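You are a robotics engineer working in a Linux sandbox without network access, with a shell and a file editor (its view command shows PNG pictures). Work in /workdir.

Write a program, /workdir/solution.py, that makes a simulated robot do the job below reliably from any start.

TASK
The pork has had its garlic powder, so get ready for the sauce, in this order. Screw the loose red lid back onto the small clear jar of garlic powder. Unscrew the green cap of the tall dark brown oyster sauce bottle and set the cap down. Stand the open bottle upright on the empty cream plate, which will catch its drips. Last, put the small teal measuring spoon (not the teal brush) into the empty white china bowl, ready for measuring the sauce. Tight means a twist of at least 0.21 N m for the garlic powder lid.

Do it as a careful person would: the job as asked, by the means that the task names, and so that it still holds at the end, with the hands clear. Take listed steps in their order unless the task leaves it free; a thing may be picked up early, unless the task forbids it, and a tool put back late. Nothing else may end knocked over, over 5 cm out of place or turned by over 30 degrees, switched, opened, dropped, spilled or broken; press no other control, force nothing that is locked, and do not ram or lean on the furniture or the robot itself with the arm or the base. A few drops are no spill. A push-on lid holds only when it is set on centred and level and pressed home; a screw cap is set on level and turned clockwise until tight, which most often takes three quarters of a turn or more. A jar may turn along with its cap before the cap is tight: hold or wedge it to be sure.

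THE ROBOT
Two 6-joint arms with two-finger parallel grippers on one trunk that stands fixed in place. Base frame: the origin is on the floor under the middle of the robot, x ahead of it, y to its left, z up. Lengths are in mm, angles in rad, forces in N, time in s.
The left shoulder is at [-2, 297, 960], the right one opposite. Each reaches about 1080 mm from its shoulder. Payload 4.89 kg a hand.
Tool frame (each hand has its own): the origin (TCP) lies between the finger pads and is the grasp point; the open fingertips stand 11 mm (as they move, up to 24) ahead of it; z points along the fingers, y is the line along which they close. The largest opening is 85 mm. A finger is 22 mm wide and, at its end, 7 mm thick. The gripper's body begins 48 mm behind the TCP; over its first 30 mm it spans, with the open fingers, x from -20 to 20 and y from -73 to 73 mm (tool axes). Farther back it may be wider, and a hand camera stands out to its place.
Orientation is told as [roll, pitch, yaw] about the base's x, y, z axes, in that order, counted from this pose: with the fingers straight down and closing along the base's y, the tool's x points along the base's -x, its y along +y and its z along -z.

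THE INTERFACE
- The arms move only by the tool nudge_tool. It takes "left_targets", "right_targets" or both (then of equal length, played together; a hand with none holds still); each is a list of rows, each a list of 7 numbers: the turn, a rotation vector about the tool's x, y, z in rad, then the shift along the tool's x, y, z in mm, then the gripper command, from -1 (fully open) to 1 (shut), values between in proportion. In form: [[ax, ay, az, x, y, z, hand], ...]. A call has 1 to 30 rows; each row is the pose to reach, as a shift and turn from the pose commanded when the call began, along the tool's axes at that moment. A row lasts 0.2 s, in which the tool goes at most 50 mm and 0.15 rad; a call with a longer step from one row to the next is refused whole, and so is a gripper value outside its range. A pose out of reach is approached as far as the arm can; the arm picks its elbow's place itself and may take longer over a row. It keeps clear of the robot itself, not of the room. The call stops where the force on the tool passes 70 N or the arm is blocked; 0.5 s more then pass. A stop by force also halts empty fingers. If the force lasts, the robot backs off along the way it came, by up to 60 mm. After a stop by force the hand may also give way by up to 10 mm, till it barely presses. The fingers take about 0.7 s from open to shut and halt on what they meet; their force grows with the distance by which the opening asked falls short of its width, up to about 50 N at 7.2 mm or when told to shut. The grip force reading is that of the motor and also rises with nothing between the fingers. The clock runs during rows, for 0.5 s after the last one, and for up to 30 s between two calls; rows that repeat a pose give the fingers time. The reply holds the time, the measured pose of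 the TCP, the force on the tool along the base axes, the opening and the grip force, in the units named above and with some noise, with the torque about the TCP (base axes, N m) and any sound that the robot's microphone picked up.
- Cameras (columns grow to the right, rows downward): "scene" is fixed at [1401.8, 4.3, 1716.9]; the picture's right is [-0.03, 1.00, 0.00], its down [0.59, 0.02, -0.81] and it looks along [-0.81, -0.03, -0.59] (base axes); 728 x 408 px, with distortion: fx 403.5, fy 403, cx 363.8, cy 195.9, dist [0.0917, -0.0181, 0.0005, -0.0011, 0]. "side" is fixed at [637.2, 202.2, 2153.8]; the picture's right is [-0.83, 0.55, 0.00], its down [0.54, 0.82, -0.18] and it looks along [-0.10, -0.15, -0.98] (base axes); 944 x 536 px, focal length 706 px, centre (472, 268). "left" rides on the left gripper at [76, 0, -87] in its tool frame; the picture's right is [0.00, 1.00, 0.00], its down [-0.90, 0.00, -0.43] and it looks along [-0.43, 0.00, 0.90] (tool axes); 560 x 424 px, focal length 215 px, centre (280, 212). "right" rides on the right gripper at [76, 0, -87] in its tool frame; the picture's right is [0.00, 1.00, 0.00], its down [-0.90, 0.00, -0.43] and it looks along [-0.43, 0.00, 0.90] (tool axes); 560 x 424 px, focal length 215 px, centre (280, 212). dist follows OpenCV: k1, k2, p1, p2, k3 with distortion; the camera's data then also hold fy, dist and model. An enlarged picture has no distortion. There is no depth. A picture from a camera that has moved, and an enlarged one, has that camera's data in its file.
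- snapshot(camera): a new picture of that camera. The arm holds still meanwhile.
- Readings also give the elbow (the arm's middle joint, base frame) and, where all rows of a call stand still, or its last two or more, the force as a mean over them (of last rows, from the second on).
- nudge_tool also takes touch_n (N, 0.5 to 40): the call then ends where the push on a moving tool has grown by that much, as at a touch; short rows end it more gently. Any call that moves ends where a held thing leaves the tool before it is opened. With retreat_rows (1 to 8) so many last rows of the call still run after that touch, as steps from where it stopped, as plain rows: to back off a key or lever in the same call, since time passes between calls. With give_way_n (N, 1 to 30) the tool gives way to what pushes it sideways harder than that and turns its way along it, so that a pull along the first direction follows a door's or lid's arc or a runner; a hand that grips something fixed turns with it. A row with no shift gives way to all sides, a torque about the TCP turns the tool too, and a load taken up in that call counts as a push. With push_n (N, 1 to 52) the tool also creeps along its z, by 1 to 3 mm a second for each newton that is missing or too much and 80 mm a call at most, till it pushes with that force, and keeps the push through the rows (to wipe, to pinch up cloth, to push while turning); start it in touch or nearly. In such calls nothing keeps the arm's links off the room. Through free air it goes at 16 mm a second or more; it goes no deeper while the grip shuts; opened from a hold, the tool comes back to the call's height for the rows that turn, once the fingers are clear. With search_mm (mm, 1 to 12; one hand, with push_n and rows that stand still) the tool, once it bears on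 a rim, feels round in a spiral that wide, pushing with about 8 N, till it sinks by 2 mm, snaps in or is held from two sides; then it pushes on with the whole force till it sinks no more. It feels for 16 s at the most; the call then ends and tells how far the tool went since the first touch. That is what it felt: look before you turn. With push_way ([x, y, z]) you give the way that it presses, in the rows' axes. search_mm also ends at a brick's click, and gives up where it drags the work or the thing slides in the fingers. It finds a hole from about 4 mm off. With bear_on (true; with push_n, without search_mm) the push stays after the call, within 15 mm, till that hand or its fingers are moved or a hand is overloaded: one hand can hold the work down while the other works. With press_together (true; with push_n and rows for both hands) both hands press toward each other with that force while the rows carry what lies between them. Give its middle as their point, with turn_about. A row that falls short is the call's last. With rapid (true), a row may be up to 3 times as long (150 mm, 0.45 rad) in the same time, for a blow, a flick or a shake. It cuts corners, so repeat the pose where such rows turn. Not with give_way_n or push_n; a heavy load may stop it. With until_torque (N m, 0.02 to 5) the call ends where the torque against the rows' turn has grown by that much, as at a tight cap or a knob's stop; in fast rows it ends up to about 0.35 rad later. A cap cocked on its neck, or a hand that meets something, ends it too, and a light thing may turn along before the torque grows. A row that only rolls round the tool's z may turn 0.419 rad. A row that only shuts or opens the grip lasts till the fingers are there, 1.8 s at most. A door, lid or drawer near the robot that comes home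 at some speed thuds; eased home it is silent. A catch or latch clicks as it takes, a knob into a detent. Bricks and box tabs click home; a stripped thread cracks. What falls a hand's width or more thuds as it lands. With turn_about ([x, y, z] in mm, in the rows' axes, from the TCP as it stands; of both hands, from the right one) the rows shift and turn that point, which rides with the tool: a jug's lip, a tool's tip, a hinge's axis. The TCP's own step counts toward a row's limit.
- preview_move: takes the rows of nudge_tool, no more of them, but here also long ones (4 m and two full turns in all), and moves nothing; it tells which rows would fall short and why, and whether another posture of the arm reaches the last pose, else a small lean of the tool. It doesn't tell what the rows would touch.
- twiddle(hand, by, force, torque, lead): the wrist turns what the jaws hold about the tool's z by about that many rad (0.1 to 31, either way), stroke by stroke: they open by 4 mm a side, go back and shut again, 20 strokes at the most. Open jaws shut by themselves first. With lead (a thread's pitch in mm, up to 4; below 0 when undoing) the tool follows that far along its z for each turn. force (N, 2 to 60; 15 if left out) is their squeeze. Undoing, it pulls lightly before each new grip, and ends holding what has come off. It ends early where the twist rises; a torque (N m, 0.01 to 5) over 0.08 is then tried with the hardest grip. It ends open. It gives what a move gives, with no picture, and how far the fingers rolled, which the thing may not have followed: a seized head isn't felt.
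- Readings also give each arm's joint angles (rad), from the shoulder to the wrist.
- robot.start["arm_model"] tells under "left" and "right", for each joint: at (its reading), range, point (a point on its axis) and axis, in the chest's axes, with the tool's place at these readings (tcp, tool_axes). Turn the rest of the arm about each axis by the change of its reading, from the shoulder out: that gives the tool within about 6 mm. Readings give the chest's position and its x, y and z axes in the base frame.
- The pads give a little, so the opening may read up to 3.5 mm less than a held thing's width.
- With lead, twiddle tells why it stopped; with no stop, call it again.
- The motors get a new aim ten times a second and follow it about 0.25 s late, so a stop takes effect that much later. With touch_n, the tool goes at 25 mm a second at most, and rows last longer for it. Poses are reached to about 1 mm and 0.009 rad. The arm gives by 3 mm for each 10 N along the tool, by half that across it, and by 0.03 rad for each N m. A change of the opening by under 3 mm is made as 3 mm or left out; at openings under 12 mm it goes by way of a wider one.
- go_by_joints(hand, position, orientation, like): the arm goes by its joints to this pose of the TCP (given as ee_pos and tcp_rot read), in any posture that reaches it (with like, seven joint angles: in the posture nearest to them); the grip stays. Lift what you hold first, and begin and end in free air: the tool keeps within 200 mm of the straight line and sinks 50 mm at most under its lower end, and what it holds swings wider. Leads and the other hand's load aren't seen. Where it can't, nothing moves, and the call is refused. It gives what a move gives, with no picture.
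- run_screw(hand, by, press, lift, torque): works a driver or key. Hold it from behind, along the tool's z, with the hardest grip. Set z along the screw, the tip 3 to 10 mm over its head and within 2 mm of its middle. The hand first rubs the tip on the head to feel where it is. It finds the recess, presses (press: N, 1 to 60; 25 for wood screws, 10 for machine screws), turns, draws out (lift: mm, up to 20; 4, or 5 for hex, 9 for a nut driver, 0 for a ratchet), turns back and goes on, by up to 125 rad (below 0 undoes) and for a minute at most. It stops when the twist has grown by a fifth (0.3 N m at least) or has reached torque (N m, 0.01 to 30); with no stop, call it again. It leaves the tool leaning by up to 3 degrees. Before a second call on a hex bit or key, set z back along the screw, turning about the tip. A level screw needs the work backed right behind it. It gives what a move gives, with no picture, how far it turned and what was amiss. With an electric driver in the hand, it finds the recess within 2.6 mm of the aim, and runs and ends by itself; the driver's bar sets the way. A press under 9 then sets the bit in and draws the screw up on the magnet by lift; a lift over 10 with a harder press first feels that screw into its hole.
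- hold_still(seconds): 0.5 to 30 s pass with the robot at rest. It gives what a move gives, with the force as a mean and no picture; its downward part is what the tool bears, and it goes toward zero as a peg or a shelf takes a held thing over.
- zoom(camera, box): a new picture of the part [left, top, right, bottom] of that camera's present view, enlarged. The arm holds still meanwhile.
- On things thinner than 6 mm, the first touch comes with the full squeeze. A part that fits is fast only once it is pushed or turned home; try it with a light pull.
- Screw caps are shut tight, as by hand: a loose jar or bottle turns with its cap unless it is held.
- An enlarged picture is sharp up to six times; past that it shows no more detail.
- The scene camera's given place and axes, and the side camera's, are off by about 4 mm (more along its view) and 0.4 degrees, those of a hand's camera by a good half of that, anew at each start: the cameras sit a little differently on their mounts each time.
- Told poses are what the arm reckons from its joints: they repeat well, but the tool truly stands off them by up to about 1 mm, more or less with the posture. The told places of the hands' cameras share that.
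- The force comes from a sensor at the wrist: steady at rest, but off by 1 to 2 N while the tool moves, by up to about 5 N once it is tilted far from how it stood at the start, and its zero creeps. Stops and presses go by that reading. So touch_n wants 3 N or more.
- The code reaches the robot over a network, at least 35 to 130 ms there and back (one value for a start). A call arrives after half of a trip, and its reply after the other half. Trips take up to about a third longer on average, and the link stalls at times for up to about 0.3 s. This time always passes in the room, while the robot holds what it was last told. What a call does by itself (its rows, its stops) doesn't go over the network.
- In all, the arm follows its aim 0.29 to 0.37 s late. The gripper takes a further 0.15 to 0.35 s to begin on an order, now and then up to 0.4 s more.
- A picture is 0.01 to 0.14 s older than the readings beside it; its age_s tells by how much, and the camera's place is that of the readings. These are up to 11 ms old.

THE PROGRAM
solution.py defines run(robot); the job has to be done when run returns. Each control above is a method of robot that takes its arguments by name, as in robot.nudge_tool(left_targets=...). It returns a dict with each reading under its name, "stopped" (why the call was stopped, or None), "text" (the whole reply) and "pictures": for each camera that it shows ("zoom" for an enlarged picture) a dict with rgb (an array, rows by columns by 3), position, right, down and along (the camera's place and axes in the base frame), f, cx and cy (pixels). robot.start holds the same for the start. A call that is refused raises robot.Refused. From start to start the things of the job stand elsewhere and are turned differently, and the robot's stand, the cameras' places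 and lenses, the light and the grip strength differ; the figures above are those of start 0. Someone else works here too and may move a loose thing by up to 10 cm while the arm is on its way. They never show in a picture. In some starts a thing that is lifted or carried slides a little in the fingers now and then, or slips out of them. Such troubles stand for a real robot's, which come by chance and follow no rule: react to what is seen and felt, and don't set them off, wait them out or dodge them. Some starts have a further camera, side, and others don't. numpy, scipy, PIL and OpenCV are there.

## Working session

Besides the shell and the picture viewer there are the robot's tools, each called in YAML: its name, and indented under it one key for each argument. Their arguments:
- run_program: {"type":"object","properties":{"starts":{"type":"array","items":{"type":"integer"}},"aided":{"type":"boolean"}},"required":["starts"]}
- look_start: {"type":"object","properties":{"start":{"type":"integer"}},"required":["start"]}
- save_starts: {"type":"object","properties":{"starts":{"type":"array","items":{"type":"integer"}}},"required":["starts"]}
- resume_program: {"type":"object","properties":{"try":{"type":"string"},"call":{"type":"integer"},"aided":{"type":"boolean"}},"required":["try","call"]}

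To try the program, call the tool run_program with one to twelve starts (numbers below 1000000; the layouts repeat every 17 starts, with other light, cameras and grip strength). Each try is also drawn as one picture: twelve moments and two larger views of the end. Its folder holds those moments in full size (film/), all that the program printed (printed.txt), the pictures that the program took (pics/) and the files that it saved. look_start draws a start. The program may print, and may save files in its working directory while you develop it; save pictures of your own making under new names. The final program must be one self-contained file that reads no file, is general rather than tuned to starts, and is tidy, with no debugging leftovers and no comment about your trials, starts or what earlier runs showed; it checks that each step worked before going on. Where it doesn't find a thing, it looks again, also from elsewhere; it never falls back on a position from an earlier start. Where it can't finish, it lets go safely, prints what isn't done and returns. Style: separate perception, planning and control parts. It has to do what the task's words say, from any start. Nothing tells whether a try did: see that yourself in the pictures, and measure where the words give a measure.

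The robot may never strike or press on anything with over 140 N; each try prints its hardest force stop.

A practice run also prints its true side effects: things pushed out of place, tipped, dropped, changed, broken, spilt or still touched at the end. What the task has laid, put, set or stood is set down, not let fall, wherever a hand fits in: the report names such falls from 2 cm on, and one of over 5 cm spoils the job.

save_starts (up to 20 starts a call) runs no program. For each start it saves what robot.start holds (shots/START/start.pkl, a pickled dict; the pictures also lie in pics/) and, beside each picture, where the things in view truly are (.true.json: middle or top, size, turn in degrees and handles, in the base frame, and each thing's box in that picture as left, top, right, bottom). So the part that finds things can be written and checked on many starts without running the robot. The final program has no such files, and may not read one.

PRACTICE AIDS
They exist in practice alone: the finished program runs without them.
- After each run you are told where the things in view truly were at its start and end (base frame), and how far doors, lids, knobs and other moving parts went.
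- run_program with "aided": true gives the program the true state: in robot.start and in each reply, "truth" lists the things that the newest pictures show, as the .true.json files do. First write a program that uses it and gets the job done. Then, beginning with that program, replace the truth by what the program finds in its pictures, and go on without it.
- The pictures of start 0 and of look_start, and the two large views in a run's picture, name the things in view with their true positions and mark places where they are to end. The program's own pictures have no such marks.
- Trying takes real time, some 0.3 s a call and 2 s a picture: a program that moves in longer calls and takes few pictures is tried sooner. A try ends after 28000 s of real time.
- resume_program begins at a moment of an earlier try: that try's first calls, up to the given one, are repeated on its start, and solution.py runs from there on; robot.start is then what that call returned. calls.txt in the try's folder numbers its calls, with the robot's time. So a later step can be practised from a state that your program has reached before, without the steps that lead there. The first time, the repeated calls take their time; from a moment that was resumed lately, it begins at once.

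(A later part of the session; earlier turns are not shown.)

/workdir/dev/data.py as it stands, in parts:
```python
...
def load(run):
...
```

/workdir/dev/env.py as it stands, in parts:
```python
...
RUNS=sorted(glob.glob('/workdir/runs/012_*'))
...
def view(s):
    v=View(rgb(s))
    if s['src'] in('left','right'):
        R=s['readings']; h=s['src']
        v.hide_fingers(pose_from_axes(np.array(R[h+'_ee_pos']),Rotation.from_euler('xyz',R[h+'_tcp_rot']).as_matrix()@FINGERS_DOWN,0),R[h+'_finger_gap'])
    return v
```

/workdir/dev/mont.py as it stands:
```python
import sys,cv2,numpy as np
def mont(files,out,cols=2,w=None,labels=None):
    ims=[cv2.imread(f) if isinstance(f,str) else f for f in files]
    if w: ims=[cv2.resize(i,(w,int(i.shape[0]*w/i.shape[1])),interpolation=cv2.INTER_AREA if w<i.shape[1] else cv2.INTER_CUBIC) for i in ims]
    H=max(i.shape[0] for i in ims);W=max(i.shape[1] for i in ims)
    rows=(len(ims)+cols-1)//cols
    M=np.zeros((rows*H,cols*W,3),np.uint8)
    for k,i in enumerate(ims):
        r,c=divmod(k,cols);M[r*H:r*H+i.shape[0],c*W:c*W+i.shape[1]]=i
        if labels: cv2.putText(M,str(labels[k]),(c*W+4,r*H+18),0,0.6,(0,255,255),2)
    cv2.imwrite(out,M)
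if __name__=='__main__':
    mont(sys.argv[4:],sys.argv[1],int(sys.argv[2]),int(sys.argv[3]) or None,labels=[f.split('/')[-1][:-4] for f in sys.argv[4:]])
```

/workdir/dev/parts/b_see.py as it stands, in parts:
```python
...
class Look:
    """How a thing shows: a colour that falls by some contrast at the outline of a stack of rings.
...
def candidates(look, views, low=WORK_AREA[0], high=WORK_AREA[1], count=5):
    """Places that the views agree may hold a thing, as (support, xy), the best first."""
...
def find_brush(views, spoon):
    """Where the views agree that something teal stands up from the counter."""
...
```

```bash
cd /workdir && sed -n 1,300p dev/parts/e_job.py
```

```text
# ======================================================================================
# The steps of the job
# ======================================================================================

class Bench:
    """The hands and the sight, with the ways of looking and handling that the steps share."""

    PARK = make_pose((380, 380), 1330)
    LOOKOUTS = [make_pose((590, -130), 1310), make_pose((480, -20), 1330, 0.5),
                make_pose((620, -330), 1290, 0.0, (0.0, -0.3)), make_pose((560, -60), 1290, 0.6, (0.17, -0.25))]

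    def __init__(self, robot):
        self.link = Link(robot)
        self.sight = Sight(self.link)
        self.places = self.sight.places
        chest = np.array(robot.start["chest position"], float)
        self.left, self.right = (Hand(self.link, side, Planner(robot.start["arm_model"][side], chest, self.places))
                                 for side in ("left", "right"))
        self.free_place, self.misses = None, 0

    def survey(self):
        """Find the things from above, from further lookouts while any is missing."""
        self.left.travel(self.PARK)
        views = self.sight.overviews
        for lookout in self.LOOKOUTS:
            self.right.travel(lookout)
            views += self.sight.take_all()
            missing = [name for name in self.sight.looks if name not in self.places and not self.sight.find(name, views)]
            self.places["pork bowl"] = find_pork_bowl(views)
            if not missing and self.places["pork bowl"] is not None:
                break
        if missing:
            raise Setback(f"the {missing[0]} is nowhere to be seen")
        self.free_place = self.places["lid"]

    def search(self, name):
        """Look for a thing that is not where it was: from here, then from the lookouts."""
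        views = self.sight.take_all()
        for lookout in self.LOOKOUTS:
            if self.sight.find(name, views):
                return
            self.right.travel(lookout)
            views = self.sight.take_all() + views[:1]
        if not self.sight.find(name, views):
            raise Setback(f"the {name} is nowhere to be seen")

    def locate(self, name, viewpoint, calibrating=False):
        """A thing's pose, measured from the pose that viewpoint gives for its place."""
        for _ in range(3):
            if name in self.places:
                self.right.travel(viewpoint(self.places[name]))
                pose = self.sight.measure(name, calibrating)
                if pose is not None:
                    return pose
            self.search(name)
        raise Setback(f"the {name} does not show clearly")

    def confirm(self, name, within, sure=Sight.SURE):
        """Measure a thing once more from where the hand is; it must not have moved."""
        before = self.places[name]
        pose = self.sight.measure(name, sure=sure)
        if pose is None or distance(pose, before) > within:
            raise Setback(f"the {name} is no longer where it was")
        return pose

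    def pick_disc(self, name, spheres, depth):
        """Pick up the lid or the cap where it lies, with the TCP so far over its foot."""
        hand, radius = self.right, self.sight.looks[name].radius
        hand.grip(min(WIDE_OPEN, 2 * radius + 24))
        thing = self.locate(name, lambda xy: hand.plan.viewpoint(
            xy, [(1030, 0), (1100, 0), (1200, 0), (1260, -40)], hand.gap, hand.told[5]))
        way = hand.plan.descent(thing[:2], thing[2] + depth + 45, thing[2] + depth, hand.gap,
                                hand.told[5] + 1.1 * self.misses)
        if way is None:
            raise Setback(f"no room for the hand at the {name}")
        hand.travel(way[0])
        thing = self.confirm(name, 6.0)
        self.misses += 1
        if hand.feel(make_pose(thing, thing[2] + depth, hand.told[5]), 5.0):
            raise Setback(f"the fingers touched something beside the {name}")
        hand.grip(0)
        if abs(hand.gap - 2 * radius) > 6:
            raise Setback(f"the fingers missed the {name}")
        self.misses = 0
        self.sight.forget(name)
        hand.take(thing, spheres)
        hand.go(raised(hand.told, 22), 20.0)

    def set_down(self):
        """Set the right hand's load down on a bare part of the counter; returns the place."""
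        hand, view = self.right, self.sight.take("scene")
        opening = min(hand.gap + 18, WIDE_OPEN)
        nearby = [self.free_place] + [self.free_place + way * heading(angle) for way in (30, 60, 90, 120)
                                      for angle in np.arange(12) * np.pi / 6]
        way = hand.plan.put_down([xy for xy in nearby if is_bare(view, xy, 30)], hand.hold, opening, hand.load)
        if way is None:
            raise Setback("no free place on the counter")
        hand.travel(way[0], 30.0)
        if not hand.feel(raised(way[1], -12), 4.0, 3.0):
            raise Setback("the load did not reach the counter")
        place = hand.hold.thing(hand.pose)[:2]
        hand.grip(opening)
        hand.go(drawn_back(hand.told, 50), 20.0)
        return place


class JarClosing:
    """Sets the lid on the jar and screws it tight; the jar is kept from turning by pressing it down."""

    GRASP_DEPTH = 20.0
    LOOSE_OPENING = 77.0
    GIVE = 0.43
    LIGHT_PUSH, HARD_PUSH = 22.0, 42.0
    SNUG, TIGHT, ENOUGH = 0.15, 0.33, 0.28
    LEAST_TURN = 2.2

    def __init__(self, bench):
        self.bench, self.hand, self.sight = bench, bench.right, bench.sight
        self.open_look = self.sight.looks["jar"]
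        self.seated, self.turned = False, 0.0
        self.grasp, self.foot = None, LID_HOME

    def __call__(self):
        if self.seated:
            self.return_to_lid()
        else:
            if self.hand.hold is None:
                self.pick_lid()
            self.seat_lid()
        self.tighten()

    def pick_lid(self):
        self.sight.looks["lid"] = lid_look(COUNTER) if "lid" not in self.sight.looks else self.sight.looks["lid"]
        self.hand.grip(WIDE_OPEN)
        if not self.sight.calibrated():
            self.calibrate()
        self.sight.watch()
        self.bench.pick_disc("lid", LID_SPHERES, self.GRASP_DEPTH)

    def calibrate(self):
        """Learn the right camera's mount from the lid, seen from high up and from opposite sides."""
        bench, hand = self.bench, self.hand
        stations = [(1200, 0), (1260, 0), (1260, -60)]
        lid = bench.locate("lid", lambda xy: hand.plan.viewpoint(xy, stations, WIDE_OPEN, 0.0), True)
        for pose in hand.plan.half_turn(lid[:2], [1030, 1090, 1150, 1240], 0.3) or []:
            hand.travel(pose)
            if self.sight.measure("lid", True) is None:
                raise Setback("the lid is no longer where it was")

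    def check_lid(self):
        """Measure how the lid now lies in the hand; one that lies askew is set down again."""
        hand = self.hand
        hold = self.sight.held(HELD_LID, hand.hold)
        if hold is None or hold.axes[2, 2] > -np.cos(0.3):
            self.bench.places["lid"] = self.bench.set_down()
            raise Setback("the lid did not lie well in the hand")
        hand.hold = hold

    def spins(self):
        span = self.hand.plan.stroke(self.bench.places["jar"], LID_HOME + self.GRASP_DEPTH, self.LOOSE_OPENING,
                                     2.6, ignore=("jar",))
        if span is None:
            raise Setback("no room to turn the lid")
        return span

    def seat_lid(self):
        """Lower the lid over the jar's neck, shifting it toward wherever it lands on the rim."""
        bench, hand = self.bench, self.hand
        stations = [(JAR_RIM + rise, ahead) for rise, ahead in ((49, 66), (49, 40), (94, 66), (154, 66), (230, 40))]
        jar = bench.locate("jar", lambda xy: hand.plan.viewpoint(xy, stations, hand.gap, self.spins()[1], hand.load), True)
        self.check_lid()
        low, high = self.spins()
        yaw = float(np.clip(hand.told[5], min(low + 0.4, high), high))
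        hand.travel(hand.hold.level(jar, JAR_RIM + 12, yaw), 25.0)
        aim, step, last = jar[:2].copy(), 0.9, np.zeros(2)
        for _ in range(6):
            self.check_lid()
            hand.go(hand.hold.level(aim, JAR_RIM + 5, yaw), 5.0)
            hand.rest()
            free_force, free_torque = hand.force, hand.torque
            if not hand.feel(hand.hold.level(aim, LID_HOME - 3, yaw)):
                hand.go(raised(hand.told, 35), 10.0)
                raise Setback("there is no jar under the lid")
            if hand.hold.thing(hand.pose)[2] < JAR_RIM - 6:
                return self.bear_on(aim)
            hand.rest(raised(hand.told, -8 * self.GIVE))
            toward = self.contact_side(hand.force - free_force, hand.torque - free_torque)
            hand.go(hand.hold.level(aim, JAR_RIM + 7, yaw), 5.0)
            step *= 0.6 if toward @ last < -0.3 else 1.3
            aim, last = aim + step * toward, toward
        raise Setback("the lid does not sink onto the jar's neck")

    def contact_side(self, force, torque):
        """The level direction from the lid's middle to where it bears on the rim."""
        tool = self.hand.pose
        torque = 1000 * torque - np.cross(self.hand.hold.thing(tool)[:3] - tool[:3], force)
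        return unit([-torque[1], torque[0]])

    def bear_on(self, xy):
        """Count the lid as seated if the neck bears a push on it."""
        hand = self.hand
        self.bench.places["jar"], self.grasp, self.foot = xy, hand.hold, hand.hold.thing(hand.pose)[2]
        if not self.press(self.LIGHT_PUSH) or np.linalg.norm(hand.torque[:2]) > 0.026 * hand.force[2]:
            hand.go(hand.hold.level(xy, JAR_RIM + 20, hand.told[5]), 5.0)
            raise Setback("the lid does not bear on the jar's neck")
        hand.hold, hand.load = None, None
        self.sight.looks["jar"] = lid_look(LID_HOME)
        self.seated, self.turned = True, 0.0

    def return_to_lid(self):
        """Find the lid on the jar again and take it."""
        hand = self.hand
        hand.grip(self.LOOSE_OPENING)
        try:
            jar = self.bench.locate("jar", lambda xy: hand.plan.viewpoint(
                xy, [(JAR_RIM + rise, 0) for rise in (70, 130, 230)], hand.gap, self.spins()[1]))
        except Setback:
            self.seated, self.sight.looks["jar"] = False, self.open_look
            raise
        hand.travel(make_pose(jar, JAR_RIM + 45, self.spins()[1]))
        if hand.feel(make_pose(jar, self.foot + self.GRASP_DEPTH, hand.told[5]), 5.0):
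            raise Setback("the fingers touched the lid from above")
        self.take_lid()

    def take_lid(self):
        self.hand.grip(0)
        if abs(self.hand.gap - 2 * LID_RADIUS) > 5:
            raise Setback("the fingers missed the lid on the jar")
        self.grasp = Hold(self.hand.told, make_pose(self.bench.places["jar"], self.foot))

    def pressed(self, yaw, push):
        """The pose that turns the lid to a spin and presses the jar to the counter."""
        return self.grasp.level(self.bench.places["jar"], self.foot - self.GIVE * push, yaw)

    def press(self, push):
        """Press down with a force; returns whether it is felt."""
        hand = self.hand
        for _ in range(2):
            hand.go(self.pressed(hand.told[5], push), 5.0)
            missing = push - hand.force[2]
            if abs(missing) < 4 or missing > 0.7 * push:
                break
            self.foot -= np.clip(self.GIVE * missing, -4.0, 4.0)
        return missing < 0.4 * push

    def turn(self, yaw, push, pace, **options):
        """Turn the lid to a spin under a push; returns whether the twist stopped it."""
        start = self.hand.told[5]
        if not self.press(push):
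            raise Setback("the lid does not bear the hand's push")
        yaws = np.linspace(start, yaw, int(abs(yaw - start) / pace) + 2)[1:]
        stopped = self.hand.play([self.pressed(yaw, push) for yaw in yaws], **options)
        self.turned += start - self.hand.told[5]
        if stopped and "torque" not in stopped:
            raise Setback(f"the hand was stopped at the lid: {stopped}")
        return stopped is not None

    def let_go(self):
        self.hand.go(self.pressed(self.hand.told[5], 0.0), 6.0)
        self.hand.grip(self.LOOSE_OPENING)

    def regrip(self, yaw):
        self.let_go()
        self.foot = float(np.clip(self.foot, LID_HOME, LID_HOME + 3))
        self.hand.go(make_pose(self.bench.places["jar"], self.foot + self.GRASP_DEPTH, yaw))
        self.take_lid()

    def tighten(self):
        hand = self.hand
        low, high = self.spins()
        snug, push = False, self.HARD_PUSH
        while self.turned < 5 * np.pi and push < 55:
            if hand.told[5] < low + min(0.4, (high - low) / 2):
                self.regrip(high)
            if not snug:
                snug = self.turn(low, self.LIGHT_PUSH, 0.1, until_torque=self.SNUG)
            elif self.turned < self.LEAST_TURN:
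                self.unwind(low, high)
                raise Setback("the lid went on cocked")
            elif self.wring(max(low, hand.told[5] - 0.7), push):
                return self.finish()
            else:
                push += 3
        raise Setback("the lid does not get tight")

    def wring(self, yaw, push):
        """Turn on slowly under a hard push; returns whether the twist shows that the lid is tight."""
        self.let_go_of_twist()
        idle = self.hand.torque[2]
        return self.turn(yaw, push, 0.04, until_torque=self.TIGHT) or self.hand.torque[2] - idle > self.ENOUGH

    def let_go_of_twist(self):
        if self.hand.torque[2] > 0.08:
            self.regrip(self.spins()[1])
        self.hand.rest()

    def unwind(self, low, high):
        """Turn the lid back off its thread and lift it."""
        hand = self.hand
```

```bash
cd /workdir && sed -n 300,561p dev/parts/e_job.py; cat dev/dev_run.py dev/hooks.py dev/env.py dev/layouts.py dev/t_pl.py dev/t_cup.py dev/data.py dev/build.py
```

```text
        hand = self.hand
        while self.turned > -0.5:
            if hand.told[5] > high - 0.1:
                self.regrip(low)
            self.turn(min(high, hand.told[5] + self.turned + 0.6), self.LIGHT_PUSH, 0.1)
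        self.seated, self.sight.looks["jar"] = False, self.open_look
        hand.go(self.pressed(hand.told[5], 0.0), 6.0)
        hand.take(make_pose(self.bench.places["jar"], self.foot), LID_SPHERES)
        hand.go(raised(hand.told, 30), 5.0)

    def finish(self):
        self.let_go()
        self.hand.go(raised(self.hand.told, 45), 20.0)
        self.bench.confirm("jar", 10.0)


class BottleWork:
    """Opens the bottle, held by the left hand, and stands it on the plate."""

    GRASP_HEIGHT = 186.0
    CAP_DEPTH = 21.0
    CAP_OPENING = 58.0
    LEAD = 3.3

    def __init__(self, bench):
        self.bench, self.left, self.right, self.sight = bench, bench.left, bench.right, bench.sight
        self.places = bench.places
        self.floor = COUNTER

    def locate_cap(self):
        stations = [(CAP_FOOT + 63, ahead) for ahead in (-30, -60, -90)]
        plan = self.right.plan
        return self.bench.locate("bottle", lambda xy: plan.viewpoint(xy, stations, WIDE_OPEN, float(plan.arm.azimuth(xy))))

    def grasp(self, xy, confirm):
        """Take the upright bottle from the side, after confirming that it is still there."""
        hand = self.left
        way = hand.plan.side_grasp(xy, self.floor + self.GRASP_HEIGHT, self.places["plate"])
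        if way is None:
            raise Setback("no room for the left hand at the bottle")
        hand.grip(WIDE_OPEN)
        hand.travel(way[0])
        confirm()
        if hand.feel(way[1], 6.0, 5.0):
            hand.go(way[0], 20.0)
            raise Setback("the fingers touched something on the way to the bottle")
        hand.grip(0)
        if not 58 < hand.gap < 78:
            raise Setback("the fingers missed the bottle")
        hand.take(make_pose(xy, self.floor), BOTTLE_SPHERES)

    def cap_spins(self, xy):
        return self.right.plan.stroke(xy, CAP_FOOT + self.CAP_DEPTH + 35, self.CAP_OPENING, 3.0, ignore=("bottle",))

    def carry(self, xy, rise):
        """Lift the bottle and take it over a place."""
        hand = self.left
        foot = hand.hold.thing(hand.told)
        hand.go(raised(hand.told, COUNTER + rise - foot[2]), 12.0)
        hand.travel(shifted(hand.told, np.r_[xy - foot[:2], 0.0]), 18.0, ignore=("bottle", "plate"))
        self.places["bottle"] = np.array(xy)

    def lower(self, floor):
        """Lower the bottle till it stands."""
        hand = self.left
        if not hand.feel(raised(hand.told, floor - 10 - hand.hold.thing(hand.told)[2]), 5.0, 3.0):
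            raise Setback("the bottle did not come to stand")
        self.floor = floor

    def bring_in_reach(self):
        """Shift the bottle toward the free place if the right hand cannot get at its cap."""
        here = self.places["bottle"]
        if self.cap_spins(here) is not None:
            return
        places = [here + way * heading(angle) for way in range(20, 200, 15) for angle in np.arange(24) * np.pi / 12]
        toward = unit(self.bench.free_place - here)
        for xy in places:
            centres = BOTTLE_SPHERES[:, :3] + np.r_[xy, COUNTER]
            if (unit(xy - here) @ toward > 0.5 and self.cap_spins(xy + 8 * unit(here - xy)) is not None
                    and self.left.plan.room(centres, BOTTLE_SPHERES[:, 3], ("bottle",)).min() > 18):
                self.carry(xy, 12.0)
                return self.lower(COUNTER)
        raise Setback("the cap is out of the right hand's reach")

    def unscrew(self):
        hand = self.right
        hand.grip(WIDE_OPEN)
        self.sight.watch()
        if self.left.hold is None:
            self.grasp(self.locate_cap()[:2], lambda: self.bench.confirm("bottle", 4.0))
        self.bring_in_reach()
        cap = self.locate_cap()
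        span = self.cap_spins(cap[:2])
        if span is None:
            raise Setback("no room to turn the cap")
        grasp, stroke = make_pose(cap, CAP_FOOT + self.CAP_DEPTH, span[0]), span[1] - span[0]
        hand.travel(raised(grasp, 35))
        hand.grip(self.CAP_OPENING)
        if hand.feel(grasp, 6.0):
            raise Setback("the fingers touched the cap from above")
        for _ in range(int(4 * np.pi / stroke) + 1):
            hand.grip(0)
            if abs(hand.gap - 2 * CAP_RADIUS) > 6:
                raise Setback("the fingers missed the cap")
            if hand.go(raised(spun(grasp, stroke), self.LEAD * stroke / (2 * np.pi)), turn_step=0.12):
                raise Setback("the hand was stopped at the cap")
            if not hand.feel(raised(hand.told, 24), 6.0, 3.0):
                hand.take(make_pose(hand.pose, hand.pose[2] - self.CAP_DEPTH), CAP_SPHERES)
                del self.sight.looks["bottle"]
                return
            hand.grip(self.CAP_OPENING)
            grasp[2] = min(grasp[2] + 1.0, CAP_FOOT + self.CAP_DEPTH + 2)
            hand.go(grasp)
        raise Setback("the cap does not come off")

    def set_cap_down(self):
        bench = self.bench
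        self.sight.looks["cap"] = cap_look(COUNTER)
        if self.right.hold is None:
            bench.pick_disc("cap", CAP_SPHERES, self.CAP_DEPTH + 3)
            self.sight.looks["cap"] = cap_look(COUNTER)
        self.places["cap"] = bench.set_down()
        self.right.grip(WIDE_OPEN)
        bench.confirm("cap", 25.0)

    def find_open_bottle(self):
        """Look for the open bottle from the lookouts and note its place."""
        for lookout in self.bench.LOOKOUTS[::-1]:
            self.right.travel(lookout)
            xy = find_band(self.sight.take_all(), self.places["bottle"], self.floor)
            if xy is not None:
                self.places["bottle"] = xy
                return xy
        raise Setback("the open bottle does not show upright")

    def stand_on_plate(self):
        bench, hand = self.bench, self.left
        if hand.hold is None:
            self.grasp(self.find_open_bottle(), lambda: None)
        plate = bench.locate("plate", lambda xy: self.right.plan.outlook(xy, 1300, 270))
        self.carry(plate[:2], PLATE_RIM + 14)
        bench.confirm("plate", 10.0, 0.35)
        self.lower(COUNTER + PLATE_FLOOR)
        hand.grip(WIDE_OPEN)
        hand.go(drawn_back(hand.told, 115), 20.0)
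        bottle = find_band(self.sight.take_all(), plate[:2], self.floor)
        if bottle is None or distance(bottle, bench.confirm("plate", 15.0, 0.35)) > 22:
            raise Setback("the bottle does not show on the plate")
        hand.travel(bench.PARK)

    def let_go(self):
        """Stand the bottle where it is, if it is held, and take the left hand away."""
        if self.left.hold is not None:
            self.left.feel(raised(self.left.told, COUNTER - 8 - self.left.hold.thing(self.left.told)[2]), 5.0, 3.0)
            self.left.grip(WIDE_OPEN)
            self.left.go(drawn_back(self.left.told, 115), 20.0)
        self.left.travel(self.bench.PARK)


class SpoonPlacing:
    """Puts the measuring spoon into the bowl."""

    OPENING = 26.0

    def __init__(self, bench):
        self.bench, self.hand, self.sight = bench, bench.right, bench.sight

    def __call__(self):
        if self.hand.hold is None:
            self.pick(self.locate())
        self.put()

    def locate(self):
        """The spoon's pose, looked for where the overviews showed it, then in new ones."""
        bench, hand = self.bench, self.hand
        hand.grip(WIDE_OPEN)
        views = self.sight.overviews
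        for lookout in bench.LOOKOUTS[2::-1]:
            for _, guess in spoon_candidates(views)[:2]:
                hand.travel(hand.plan.outlook(guess[:2], 1110))
                fresh = self.sight.watch()
                for support, near in spoon_candidates(fresh[:1])[:1]:
                    match, spoon = fit_spoon(self.sight.close_up(near[:3], 90), near, 9.0)
                    if match > 0.4:
                        bench.places["brush"] = find_brush(views[:3] + fresh, spoon)
                        return spoon
            hand.travel(lookout)
            views = self.sight.take_all()
        raise Setback("the spoon is nowhere to be seen")

    def pick(self, spoon):
        hand = self.hand
        way = hand.plan.spoon_grasp(spoon, self.OPENING, hand.told[5])
        if way is None:
            raise Setback("no room for the hand at the spoon")
        hand.grip(self.OPENING)
        hand.travel(way[0])
        match, again = fit_spoon(self.sight.close_up(spoon[:3], 90), spoon, 6.0)
        if match < 0.2:
            raise Setback("the spoon is no longer where it was")
        hand.go(drawn_back(way[1], 25))
        hand.feel(drawn_back(way[1], -10), 4.0, 3.0)
        hand.grip(0)
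        if not 4 < hand.gap < 16:
            raise Setback("the fingers missed the spoon")
        hand.take(spoon, SPOON_SPHERES)
        hand.go(way[0], 15.0)

    def put(self):
        bench, hand = self.bench, self.hand

        def hover(xy):
            way = hand.plan.spoon_release(xy, hand.hold, hand.told[5])
            return None if way is None else way[0]

        bowl = bench.locate("bowl", hover)
        way = hand.plan.spoon_release(bowl[:2], hand.hold, hand.told[5])
        if way is None:
            raise Setback("no room for the hand in the bowl")
        hand.travel(way[0], 25.0)
        hand.feel(raised(way[1], -6), 3.5, 3.0)
        hand.grip(self.OPENING)
        hand.go(raised(hand.told, 110), 20.0)
        hand.grip(WIDE_OPEN)
        hand.travel(hand.plan.outlook(bowl[:2], 1150))
        if teal_area(self.sight.take("right"), bowl[:2], COUNTER + 40, 0, 80) < 700:
            raise Setback("the spoon does not show in the bowl")


def attempt(bench, step, tries=5):
    """Do a step, backing off and trying again after a setback; returns the last setback if all fail."""
    for count in range(tries):
        try:
            if count:
                bench.right.withdraw(50.0)
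                if bench.left.hold is None:
                    bench.left.withdraw(110.0)
            return step()
        except Setback as setback:
            trouble = setback
    return trouble


def run(robot):
    bench = Bench(robot)
    bottle = BottleWork(bench)
    steps = [("finding the things", bench.survey),
             ("screwing the lid onto the garlic powder jar", JarClosing(bench)),
             ("unscrewing the oyster sauce cap", bottle.unscrew),
             ("setting the cap down", bottle.set_cap_down),
             ("standing the bottle on the plate", bottle.stand_on_plate),
             ("putting the spoon into the bowl", SpoonPlacing(bench))]
    for index, (_, step) in enumerate(steps):
        trouble = attempt(bench, step)
        if trouble is not None:
            print(f"Not done: {'; '.join(name for name, _ in steps[index:])} ({trouble}).")
            bench.right.withdraw(50.0)
            if bench.right.hold is not None:
                attempt(bench, lambda: bench.set_down() is None or None, 2)
            attempt(bench, bottle.let_go, 2)
            break
    attempt(bench, lambda: bench.right.travel(bench.LOOKOUTS[0]), 2)

_run=run
def run(robot):
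    import traceback
    spy=Spy(robot); G=globals()
    def tr(name):
        t=spy.truth.get(TN.get(name,'')); return None if t is None else np.array(t['centre'])
    def wrap(cls,meth,show):
        f=getattr(cls,meth) if cls else G[meth]
        def g(*a,**k):
            spy.tag=meth+' '+' '.join(x for x in a if isinstance(x,str))
            r=f(*a,**k)
            try: log('##',meth,str(show(a,r)).replace('array','').replace('np.float64',''))
            except Exception as e: log('## show failed',meth,e)
            return r
        if cls: setattr(cls,meth,g)
        else: G[meth]=g
    np.set_printoptions(precision=2,suppress=True,linewidth=200)
    last={}
    _fit=Fit.__init__
    def fit(s,*a,**k): _fit(s,*a,**k); last['sup']=round(float(s.support),2)
    Fit.__init__=fit
    wrap(Sight,'measure',lambda a,r:(a[1],r,'sup',last['sup'],'truth',tr(a[1]),'mount',a[0].mount[:3]))
    wrap(Sight,'held',lambda a,r:r and (r.foot,r.axes[:,2]*57.3,'sup',last['sup'],'lid',r.thing(a[0].link.pose('right'))[:3],tr('lid')))
    wrap(Sight,'watch',lambda a,r:{k:v.round().tolist() for k,v in a[0].places.items() if v is not None})
    wrap(Bench,'survey',lambda a,r:{k:(v-tr(k)[:2]).round().tolist() if tr(k) is not None else v for k,v in a[0].places.items()})
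    wrap(Bench,'search',lambda a,r:(a[1],a[0].places[a[1]],tr(a[1])))
    wrap(Bench,'set_down',lambda a,r:r)
    wrap(JarClosing,'contact_side',lambda a,r:r)
    wrap(JarClosing,'turn',lambda a,r:(r,round(np.degrees(a[0].turned))))
    wrap(JarClosing,'wring',lambda a,r:(r,round(np.degrees(a[0].turned))))
    wrap(SpoonPlacing,'locate',lambda a,r:(r,tr('spoon'),a[0].bench.places.get('brush')))
    wrap(Planner,'spoon_grasp',lambda a,r:(r[1],a[0].path_clearance(r,26)))
    wrap(Planner,'spoon_release',lambda a,r:(r[1],a[0].path_clearance(r,26)))
    wrap(None,'find_band',lambda a,r:(r,tr('bottle')))
    wrap(None,'teal_area',lambda a,r:r)
    _init=Setback.__init__
    def init(s,*a): print(f'!! [{spy.n}]',*a); log('!! SETBACK',*a); _init(s,*a)
    Setback.__init__=init
    try: _run(spy)
    except Exception: print(traceback.format_exc()); log(traceback.format_exc())
    print('calls',spy.n,'t',spy.last['t'])


# ---------------- development hooks (never in the final program) ----------------
import json as _json, pickle as _pickle, os as _os
_LOG=open('log.txt','w')
def log(*a): print(*a,file=_LOG,flush=True)
class Spy:
    def __init__(s, robot, verbose=True):
        s.r=robot; s.start=robot.start; s.Refused=robot.Refused; s.truth={}; s.n=0; s.verbose=verbose; s.tag=''; s.shots=[]; s.last=robot.start; s.src=''
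        s._note(robot.start)
        s.keep('start',robot.start)
    def _note(s,rep):
        for x in rep.get('truth') or []:
            o=s.truth.get(x['name']); s.truth[x['name']]=x
            if o and 'centre' in o and x['name']!='egg roll' and np.linalg.norm(np.subtract(o['centre'],x['centre']))>2.5: log('     truth',x['name'],o['centre'],'->',x['centre'],{k:v for k,v in x.items() if k in('tilt','yaw')})
    def keep(s,tag,rep):
        for c,p in rep['pictures'].items():
            q={k:v for k,v in p.items() if k!='rgb'}
            name=f'shot_{s.n:03d}_{c}.jpg'
            q.update(tag=tag,call=s.n,cam=c,src=getattr(s,'src',c) if c=='zoom' else c,truth=dict(s.truth),readings={k:v for k,v in getattr(s,'last',s.start).items() if k.startswith(('left_','right_'))},hash=int(p['rgb'].astype(np.int64).sum()))
            s.shots.append(q)
        _pickle.dump(s.shots,open('shots.pkl','wb'))
    def __getattr__(s,name):
        f=getattr(s.r,name)
        def g(**kw):
            rep=f(**kw); s.n+=1; s._note(rep)
            if 'left_ee_pos' in rep: s.last=rep
            if name in('snapshot','zoom'):
                s.src=kw['camera']; s.keep(s.tag,rep)
                if s.verbose: log(f'  [{s.n}] {name} {kw["camera"]} {s.tag}')
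            elif s.verbose and 'left_ee_pos' in rep:
                h='left' if 'left_targets' in kw else 'right'
                o={k:v for k,v in kw.items() if not k.endswith('targets')}
                st=(rep['stopped'] or '').replace('the force on the tool changed by as much as was asked','touch').split('; the commanded')[0].replace('stopped in ','')
                extra=[l for l in rep['text'].split('\n') if not l.startswith(('left','right','chest','t:','stopped'))]
                log(f'  [{s.n}] t{rep["t"]} {h[0]} n{len(kw.get(h+"_targets",[]))} p{rep[h+"_ee_pos"]} r{rep[h+"_tcp_rot"]} F{rep[h+"_ft_force"]} T{rep[h+"_ft_torque"]} g{rep[h+"_finger_gap"]}/{rep[h+"_grip_force"]}'.replace(', ',' '),o or '',st,extra or '')
            return rep
        return g
TN={'jar':'garlic powder jar','lid':'garlic powder lid','bottle':'oyster sauce bottle','cap':'oyster sauce cap','plate':'flowered plate','bowl':'white bowl','spoon':'teal measuring spoon','pork bowl':'frosted glass bowl','brush':'teal pastry brush'}
import sys,glob,time,pickle,json; sys.path.insert(0,'/workdir/dev')
from data import *
from mont import mont
exec(''.join(open(f).read() for f in sorted(glob.glob('/workdir/dev/parts/*.py'))))
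TN={'jar':'garlic powder jar','lid':'garlic powder lid','bottle':'oyster sauce bottle','cap':'oyster sauce cap','plate':'flowered plate','bowl':'white bowl','spoon':'teal measuring spoon','pork bowl':'frosted glass bowl','brush':'teal pastry brush','cup':'brush cup'}
RUNS=sorted(glob.glob('/workdir/runs/012_*'))
np.set_printoptions(precision=2,suppress=True,linewidth=170)
def draw(fit):
    im=np.ascontiguousarray(fit.trace.view.rgb[...,::-1].astype(np.uint8)); t=fit.trace
    for p,e,f in zip(t.view.project(placed(t.points,fit.pose)),t.edges,t.found):
        cv2.circle(im,tuple(int(c*16) for c in p),16,(255,0,0),-1,shift=4)
        if f: cv2.circle(im,tuple(int(c*16) for c in e),16,(0,255,255),-1,shift=4)
    return im

def view(s):
    v=View(rgb(s))
    if s['src'] in('left','right'):
        R=s['readings']; h=s['src']
        v.hide_fingers(pose_from_axes(np.array(R[h+'_ee_pos']),Rotation.from_euler('xyz',R[h+'_tcp_rot']).as_matrix()@FINGERS_DOWN,0),R[h+'_finger_gap'])
    return v
from env import *
def layout(n):
    st=pickle.load(open(f'/workdir/shots/{n}/start.pkl','rb')); T={}
    for f in glob.glob(f'/workdir/shots/{n}/pics/*.true.json'):
        for x in json.load(open(f))['things']: T[x['name']]=x
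    P={k:np.array(T[TN[k]]['centre'][:2]) for k in('jar','bottle','plate','bowl')}
    P['lid']=P['bowl']+(-165,-20); P['pork bowl']=P['bowl']+(-201,-340); P['brush']=P['bowl']+(66,-483)
    s=T[TN['spoon']]; yaw=np.radians(s['yaw'])
    spoon=make_pose(s['centre'],COUNTER,yaw)
    pl={h:Planner(st['arm_model'][h],np.array(st['chest position']),P) for h in('left','right')}
    return P,spoon,pl
from layouts import *
for n in range(17):
    P,sp,pl=layout(n); p=pl['right']; P['bottle']=P['plate']; t=time.time()
    r=p.spoon_grasp(sp,P['bowl'],26,0.)
    if r is None: print(n,'NONE',sp[:2],sp[5]); continue
    a,g,hold=r; rel=p.spoon_release(P['bowl'],hold,26,g[5]); d=heading(sp[5])
    print(n,sp[:2],f'yaw {wrapped(g[5]-sp[5]):.2f} along {-hold.foot@hold.axes[:,0]:.0f} lean {g[3:5]@lean_toward(d,1):.2f} {g[3:5]@d:.2f} room {p.path_clearance([a,g],26):.0f} | rel',rel[1][3:],f'tilt {np.linalg.norm(hold.thing(rel[1])[3:5]):.2f} room {p.path_clearance(rel,26):.0f}',p.route(a,rel[0],12,hold.spheres(SPOON_SPHERES)) is not None,f'{time.time()-t:.1f}s')
from env import *
ims=[]
for r in RUNS:
    S=load(r); T=S[-1]['truth']
    if r==RUNS[0]:
        for k,v in T.items(): print(k,v['centre'],v['size'],v.get('yaw'),v.get('tilt'))
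        print([(s['tag'],s['cam']) for s in S])
    b=np.array(T['white bowl']['centre'][:2])
    print(r[-2:],{k:(np.array(T[k]['centre'][:2])-b).tolist() for k in T if 'brush' in k or 'corn' in k or 'board' in k or 'carrot' in k})
    s=[s for s in S if 'spoon' in s['tag'] and s['cam']=='right']
    if s: ims.append(rgb(s[0])['rgb'][...,::-1])
mont(ims,'../view/m.png',3,520)
import pickle,glob,cv2,numpy as np,os
def load(run):
    S=pickle.load(open(f'{run}/shots.pkl','rb'))
    files=[f for f in sorted(glob.glob(f'{run}/pics/*.png')) if not os.path.basename(f).startswith('000_')]
    k=0
    for s in S:
        if s['call']==0: s['file']=f'{run}/pics/000_{s["cam"]}.png'
        else:
            s['file']=files[k] if k<len(files) else None; k+=1
        s['run']=run
    return S
def rgb(s):
    if 'rgb' not in s: s=dict(s); s['rgb']=cv2.imread(s['file'])[:,:,::-1].copy()
    return s
import sys,glob
src=''.join(open(f).read() for f in sorted(glob.glob('/workdir/dev/parts/*.py')))
for f in sys.argv[1:]: src+=open(f'/workdir/dev/{f}.py').read()
open('/workdir/solution.py','w').write(src.rstrip('\n')+'\n')
compile(src,'solution','exec')
```

```bash
cd /workdir/dev && mkdir -p ../view && sed -i "s/print(k,v\['centre'\],v\['size'\],v.get('yaw'),v.get('tilt'))/print(k,v.get('centre'),v.get('size'),v.get('yaw'),v.get('tilt'))/; s/for k in T if 'brush' in k/for k in T if 'centre' in T[k] and ('brush' in k/; s/or 'carrot' in k})/or 'carrot' in k)})/" t_cup.py && python3 t_cup.py
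```

```text
garlic powder jar [485.0, -65.0, 970.0] [66.0, 66.0, 112.0] 105.0 0
oyster sauce bottle [469.0, 41.0, 1061.0] [84.0, 84.0, 294.0] -1.0 0
flowered plate [750.0, 230.0, 926.0] [200.0, 200.0, 24.0] 90.0 0
teal measuring spoon [854.0, -283.0, 917.0] [130.0, 31.0, 14.0] 1.0 5
white bowl [825.0, 10.0, 957.0] [164.0, 160.0, 87.0] 90.0 0
oyster sauce cap [469.0, 41.0, 1204.0] [41.0, 41.0, 14.0] -1.0 0
frosted glass bowl [624.0, -330.0, 992.0] [338.0, 333.0, 125.0] 90.0 0
garlic powder lid [660.0, -10.0, 922.0] [64.0, 64.0, 16.0] 90.0 0
cutting board [566.0, -322.0, 922.0] [442.0, 300.0, 17.0] 98.0 0
egg roll [1030.0, -68.0, 932.0] [110.0, 32.0, 28.0] -180.0 8
steel tray [1030.0, -20.0, 923.0] [300.0, 220.0, 18.0] 90.0 0
kitchen scale [1000.0, 320.0, 923.0] [170.0, 220.0, 18.0] 90.0 0
egg roll wrapper [1045.0, -307.0, 918.0] None None None
teal pastry brush [909.0, -462.0, 976.0] [82.0, 28.0, 118.0] -161.0 2
brush cup [925.0, -455.0, 952.0] [72.0, 70.0, 75.0] 90.0 0
[('start', 'scene'), ('start', 'right'), ('start', 'left'), ('start', 'side'), ('park', 'left'), ('survey', 'right'), ('survey', 'scene'), ('cap_far', 'zoom'), ('jar_far', 'zoom'), ('lid_high', 'zoom'), ('lid_a', 'zoom'), ('lid_b', 'zoom'), ('lid_wide', 'right'), ('jar_near', 'zoom'), ('jar_wide', 'right'), ('jar_scene', 'scene'), ('cap_near', 'zoom'), ('plate', 'right'), ('bowl', 'right'), ('spoon_wide', 'right'), ('spoon', 'zoom')]
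17 {'cutting board': [-259.0, -332.0], 'teal pastry brush': [84.0, -472.0], 'brush cup': [100.0, -465.0]}
18 {'cutting board': [-259.0, -332.0]}
19 {'cutting board': [-259.0, -332.0], 'teal pastry brush': [84.0, -471.0], 'brush cup': [100.0, -465.0], 'carrot piece': [-122.0, -509.0]}
20 {'cutting board': [-259.0, -332.0], 'teal pastry brush': [84.0, -472.0], 'brush cup': [100.0, -465.0]}
21 {'cutting board': [-259.0, -332.0], 'teal pastry brush': [84.0, -471.0], 'brush cup': [100.0, -465.0], 'carrot piece': [-149.0, -495.0], 'cornstarch lid': [228.0, -605.0]}
22 {'cutting board': [-259.0, -332.0], 'teal pastry brush': [84.0, -472.0], 'brush cup': [100.0, -465.0], 'carrot piece': [-149.0, -496.0]}
23 {'cutting board': [-259.0, -332.0], 'teal pastry brush': [84.0, -471.0], 'brush cup': [100.0, -465.0], 'carrot piece': [-149.0, -495.0]}
24 {'cutting board': [-259.0, -332.0], 'teal pastry brush': [84.0, -472.0], 'brush cup': [100.0, -465.0]}
25 {'cutting board': [-259.0, -332.0], 'teal pastry brush': [84.0, -471.0], 'brush cup': [100.0, -465.0], 'carrot piece': [-122.0, -509.0]}
```

View /workdir/view/m.png

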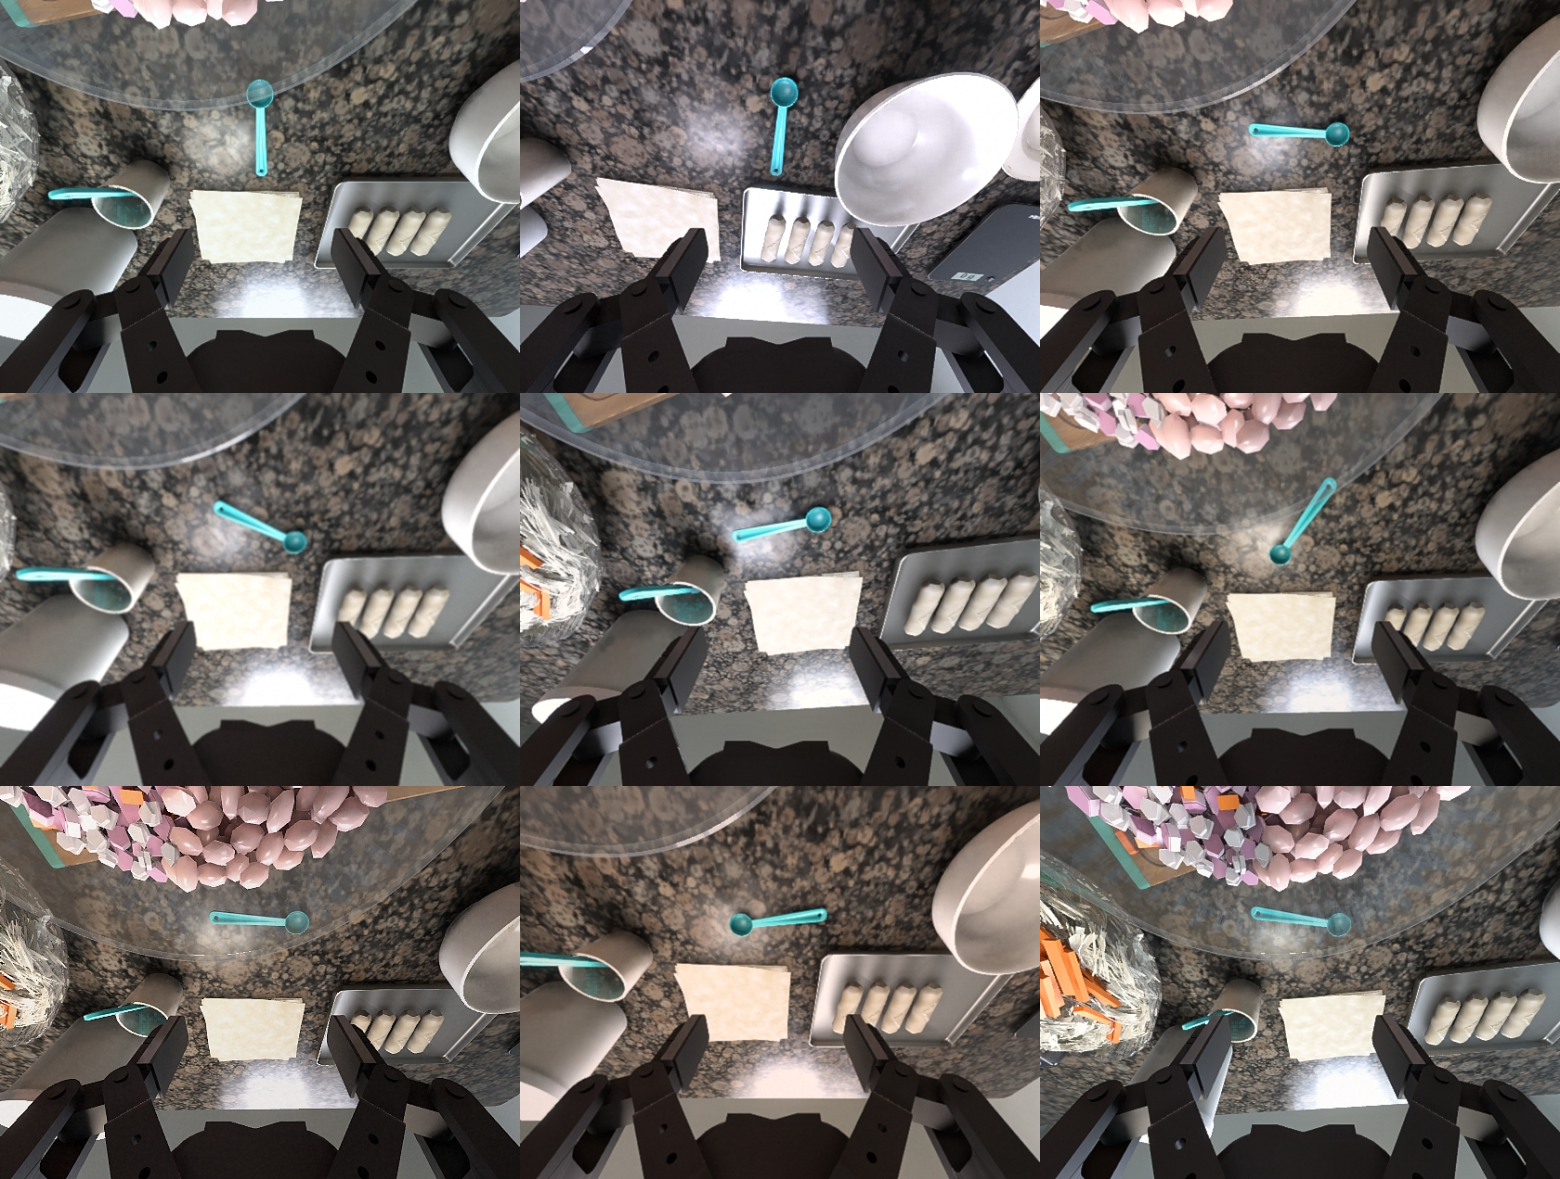

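```bash
cd /workdir/dev && cat > t_cup.py <<'E'
from env import *
ims=[]
for r in RUNS:
    S=load(r); T=S[-1]['truth']; b=np.array(T['white bowl']['centre'][:2]); true=b+(100,-465)
    over=[view(s) for s in S if s['tag'] in('start','survey')]
    fresh=[view(s) for s in S if s['tag']=='spoon_wide']+[view(s) for s in S if s['tag']=='jar_scene']
    sp=np.array(T['teal measuring spoon']['centre'])
    br=find_brush(over[:3]+fresh,sp)
    if br is None: print(r[-2:],'no brush'); continue
    for rings in ([(75,35.5),(0,30)],):
      for con in (25,):
        look=Look(whiteness,con,(-1,256),rings,usual=0.8)
        t=time.time(); c=candidates(look,over[:3]+fresh,br-60,br+60,2)
        print(r[-2:],br-true,con,[(round(s,2),(xy-true).round().tolist()) for s,xy in c],round(time.time()-t,1))
E
python3 t_cup.py
```

```text
17 [-28.  -3.] 25 [(np.float64(0.24), [-53.0, 38.0])] 0.2
18 [-26.  -4.] 25 [(np.float64(0.2), [-81.0, -61.0]), (np.float64(0.09), [-2.0, 41.0])] 0.2
19 [-28. -26.] 25 [(np.float64(0.52), [0.0, -3.0]), (np.float64(0.24), [-83.0, 3.0])] 0.2
20 [-31.  -7.] 25 [(np.float64(1.25), [1.0, 4.0])] 0.2
21 [-32. -16.] 25 [(np.float64(0.21), [-47.0, -9.0])] 0.3
22 [-35. -19.] 25 [(np.float64(0.83), [-1.0, -1.0])] 0.3
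23 [-46. -15.] 25 [(np.float64(0.22), [-54.0, 39.0]), (np.float64(0.17), [-85.0, -73.0])] 0.2
24 no brush
25 [-28. -13.] 25 [(np.float64(2.4), [-2.0, 0.0])] 0.3
```

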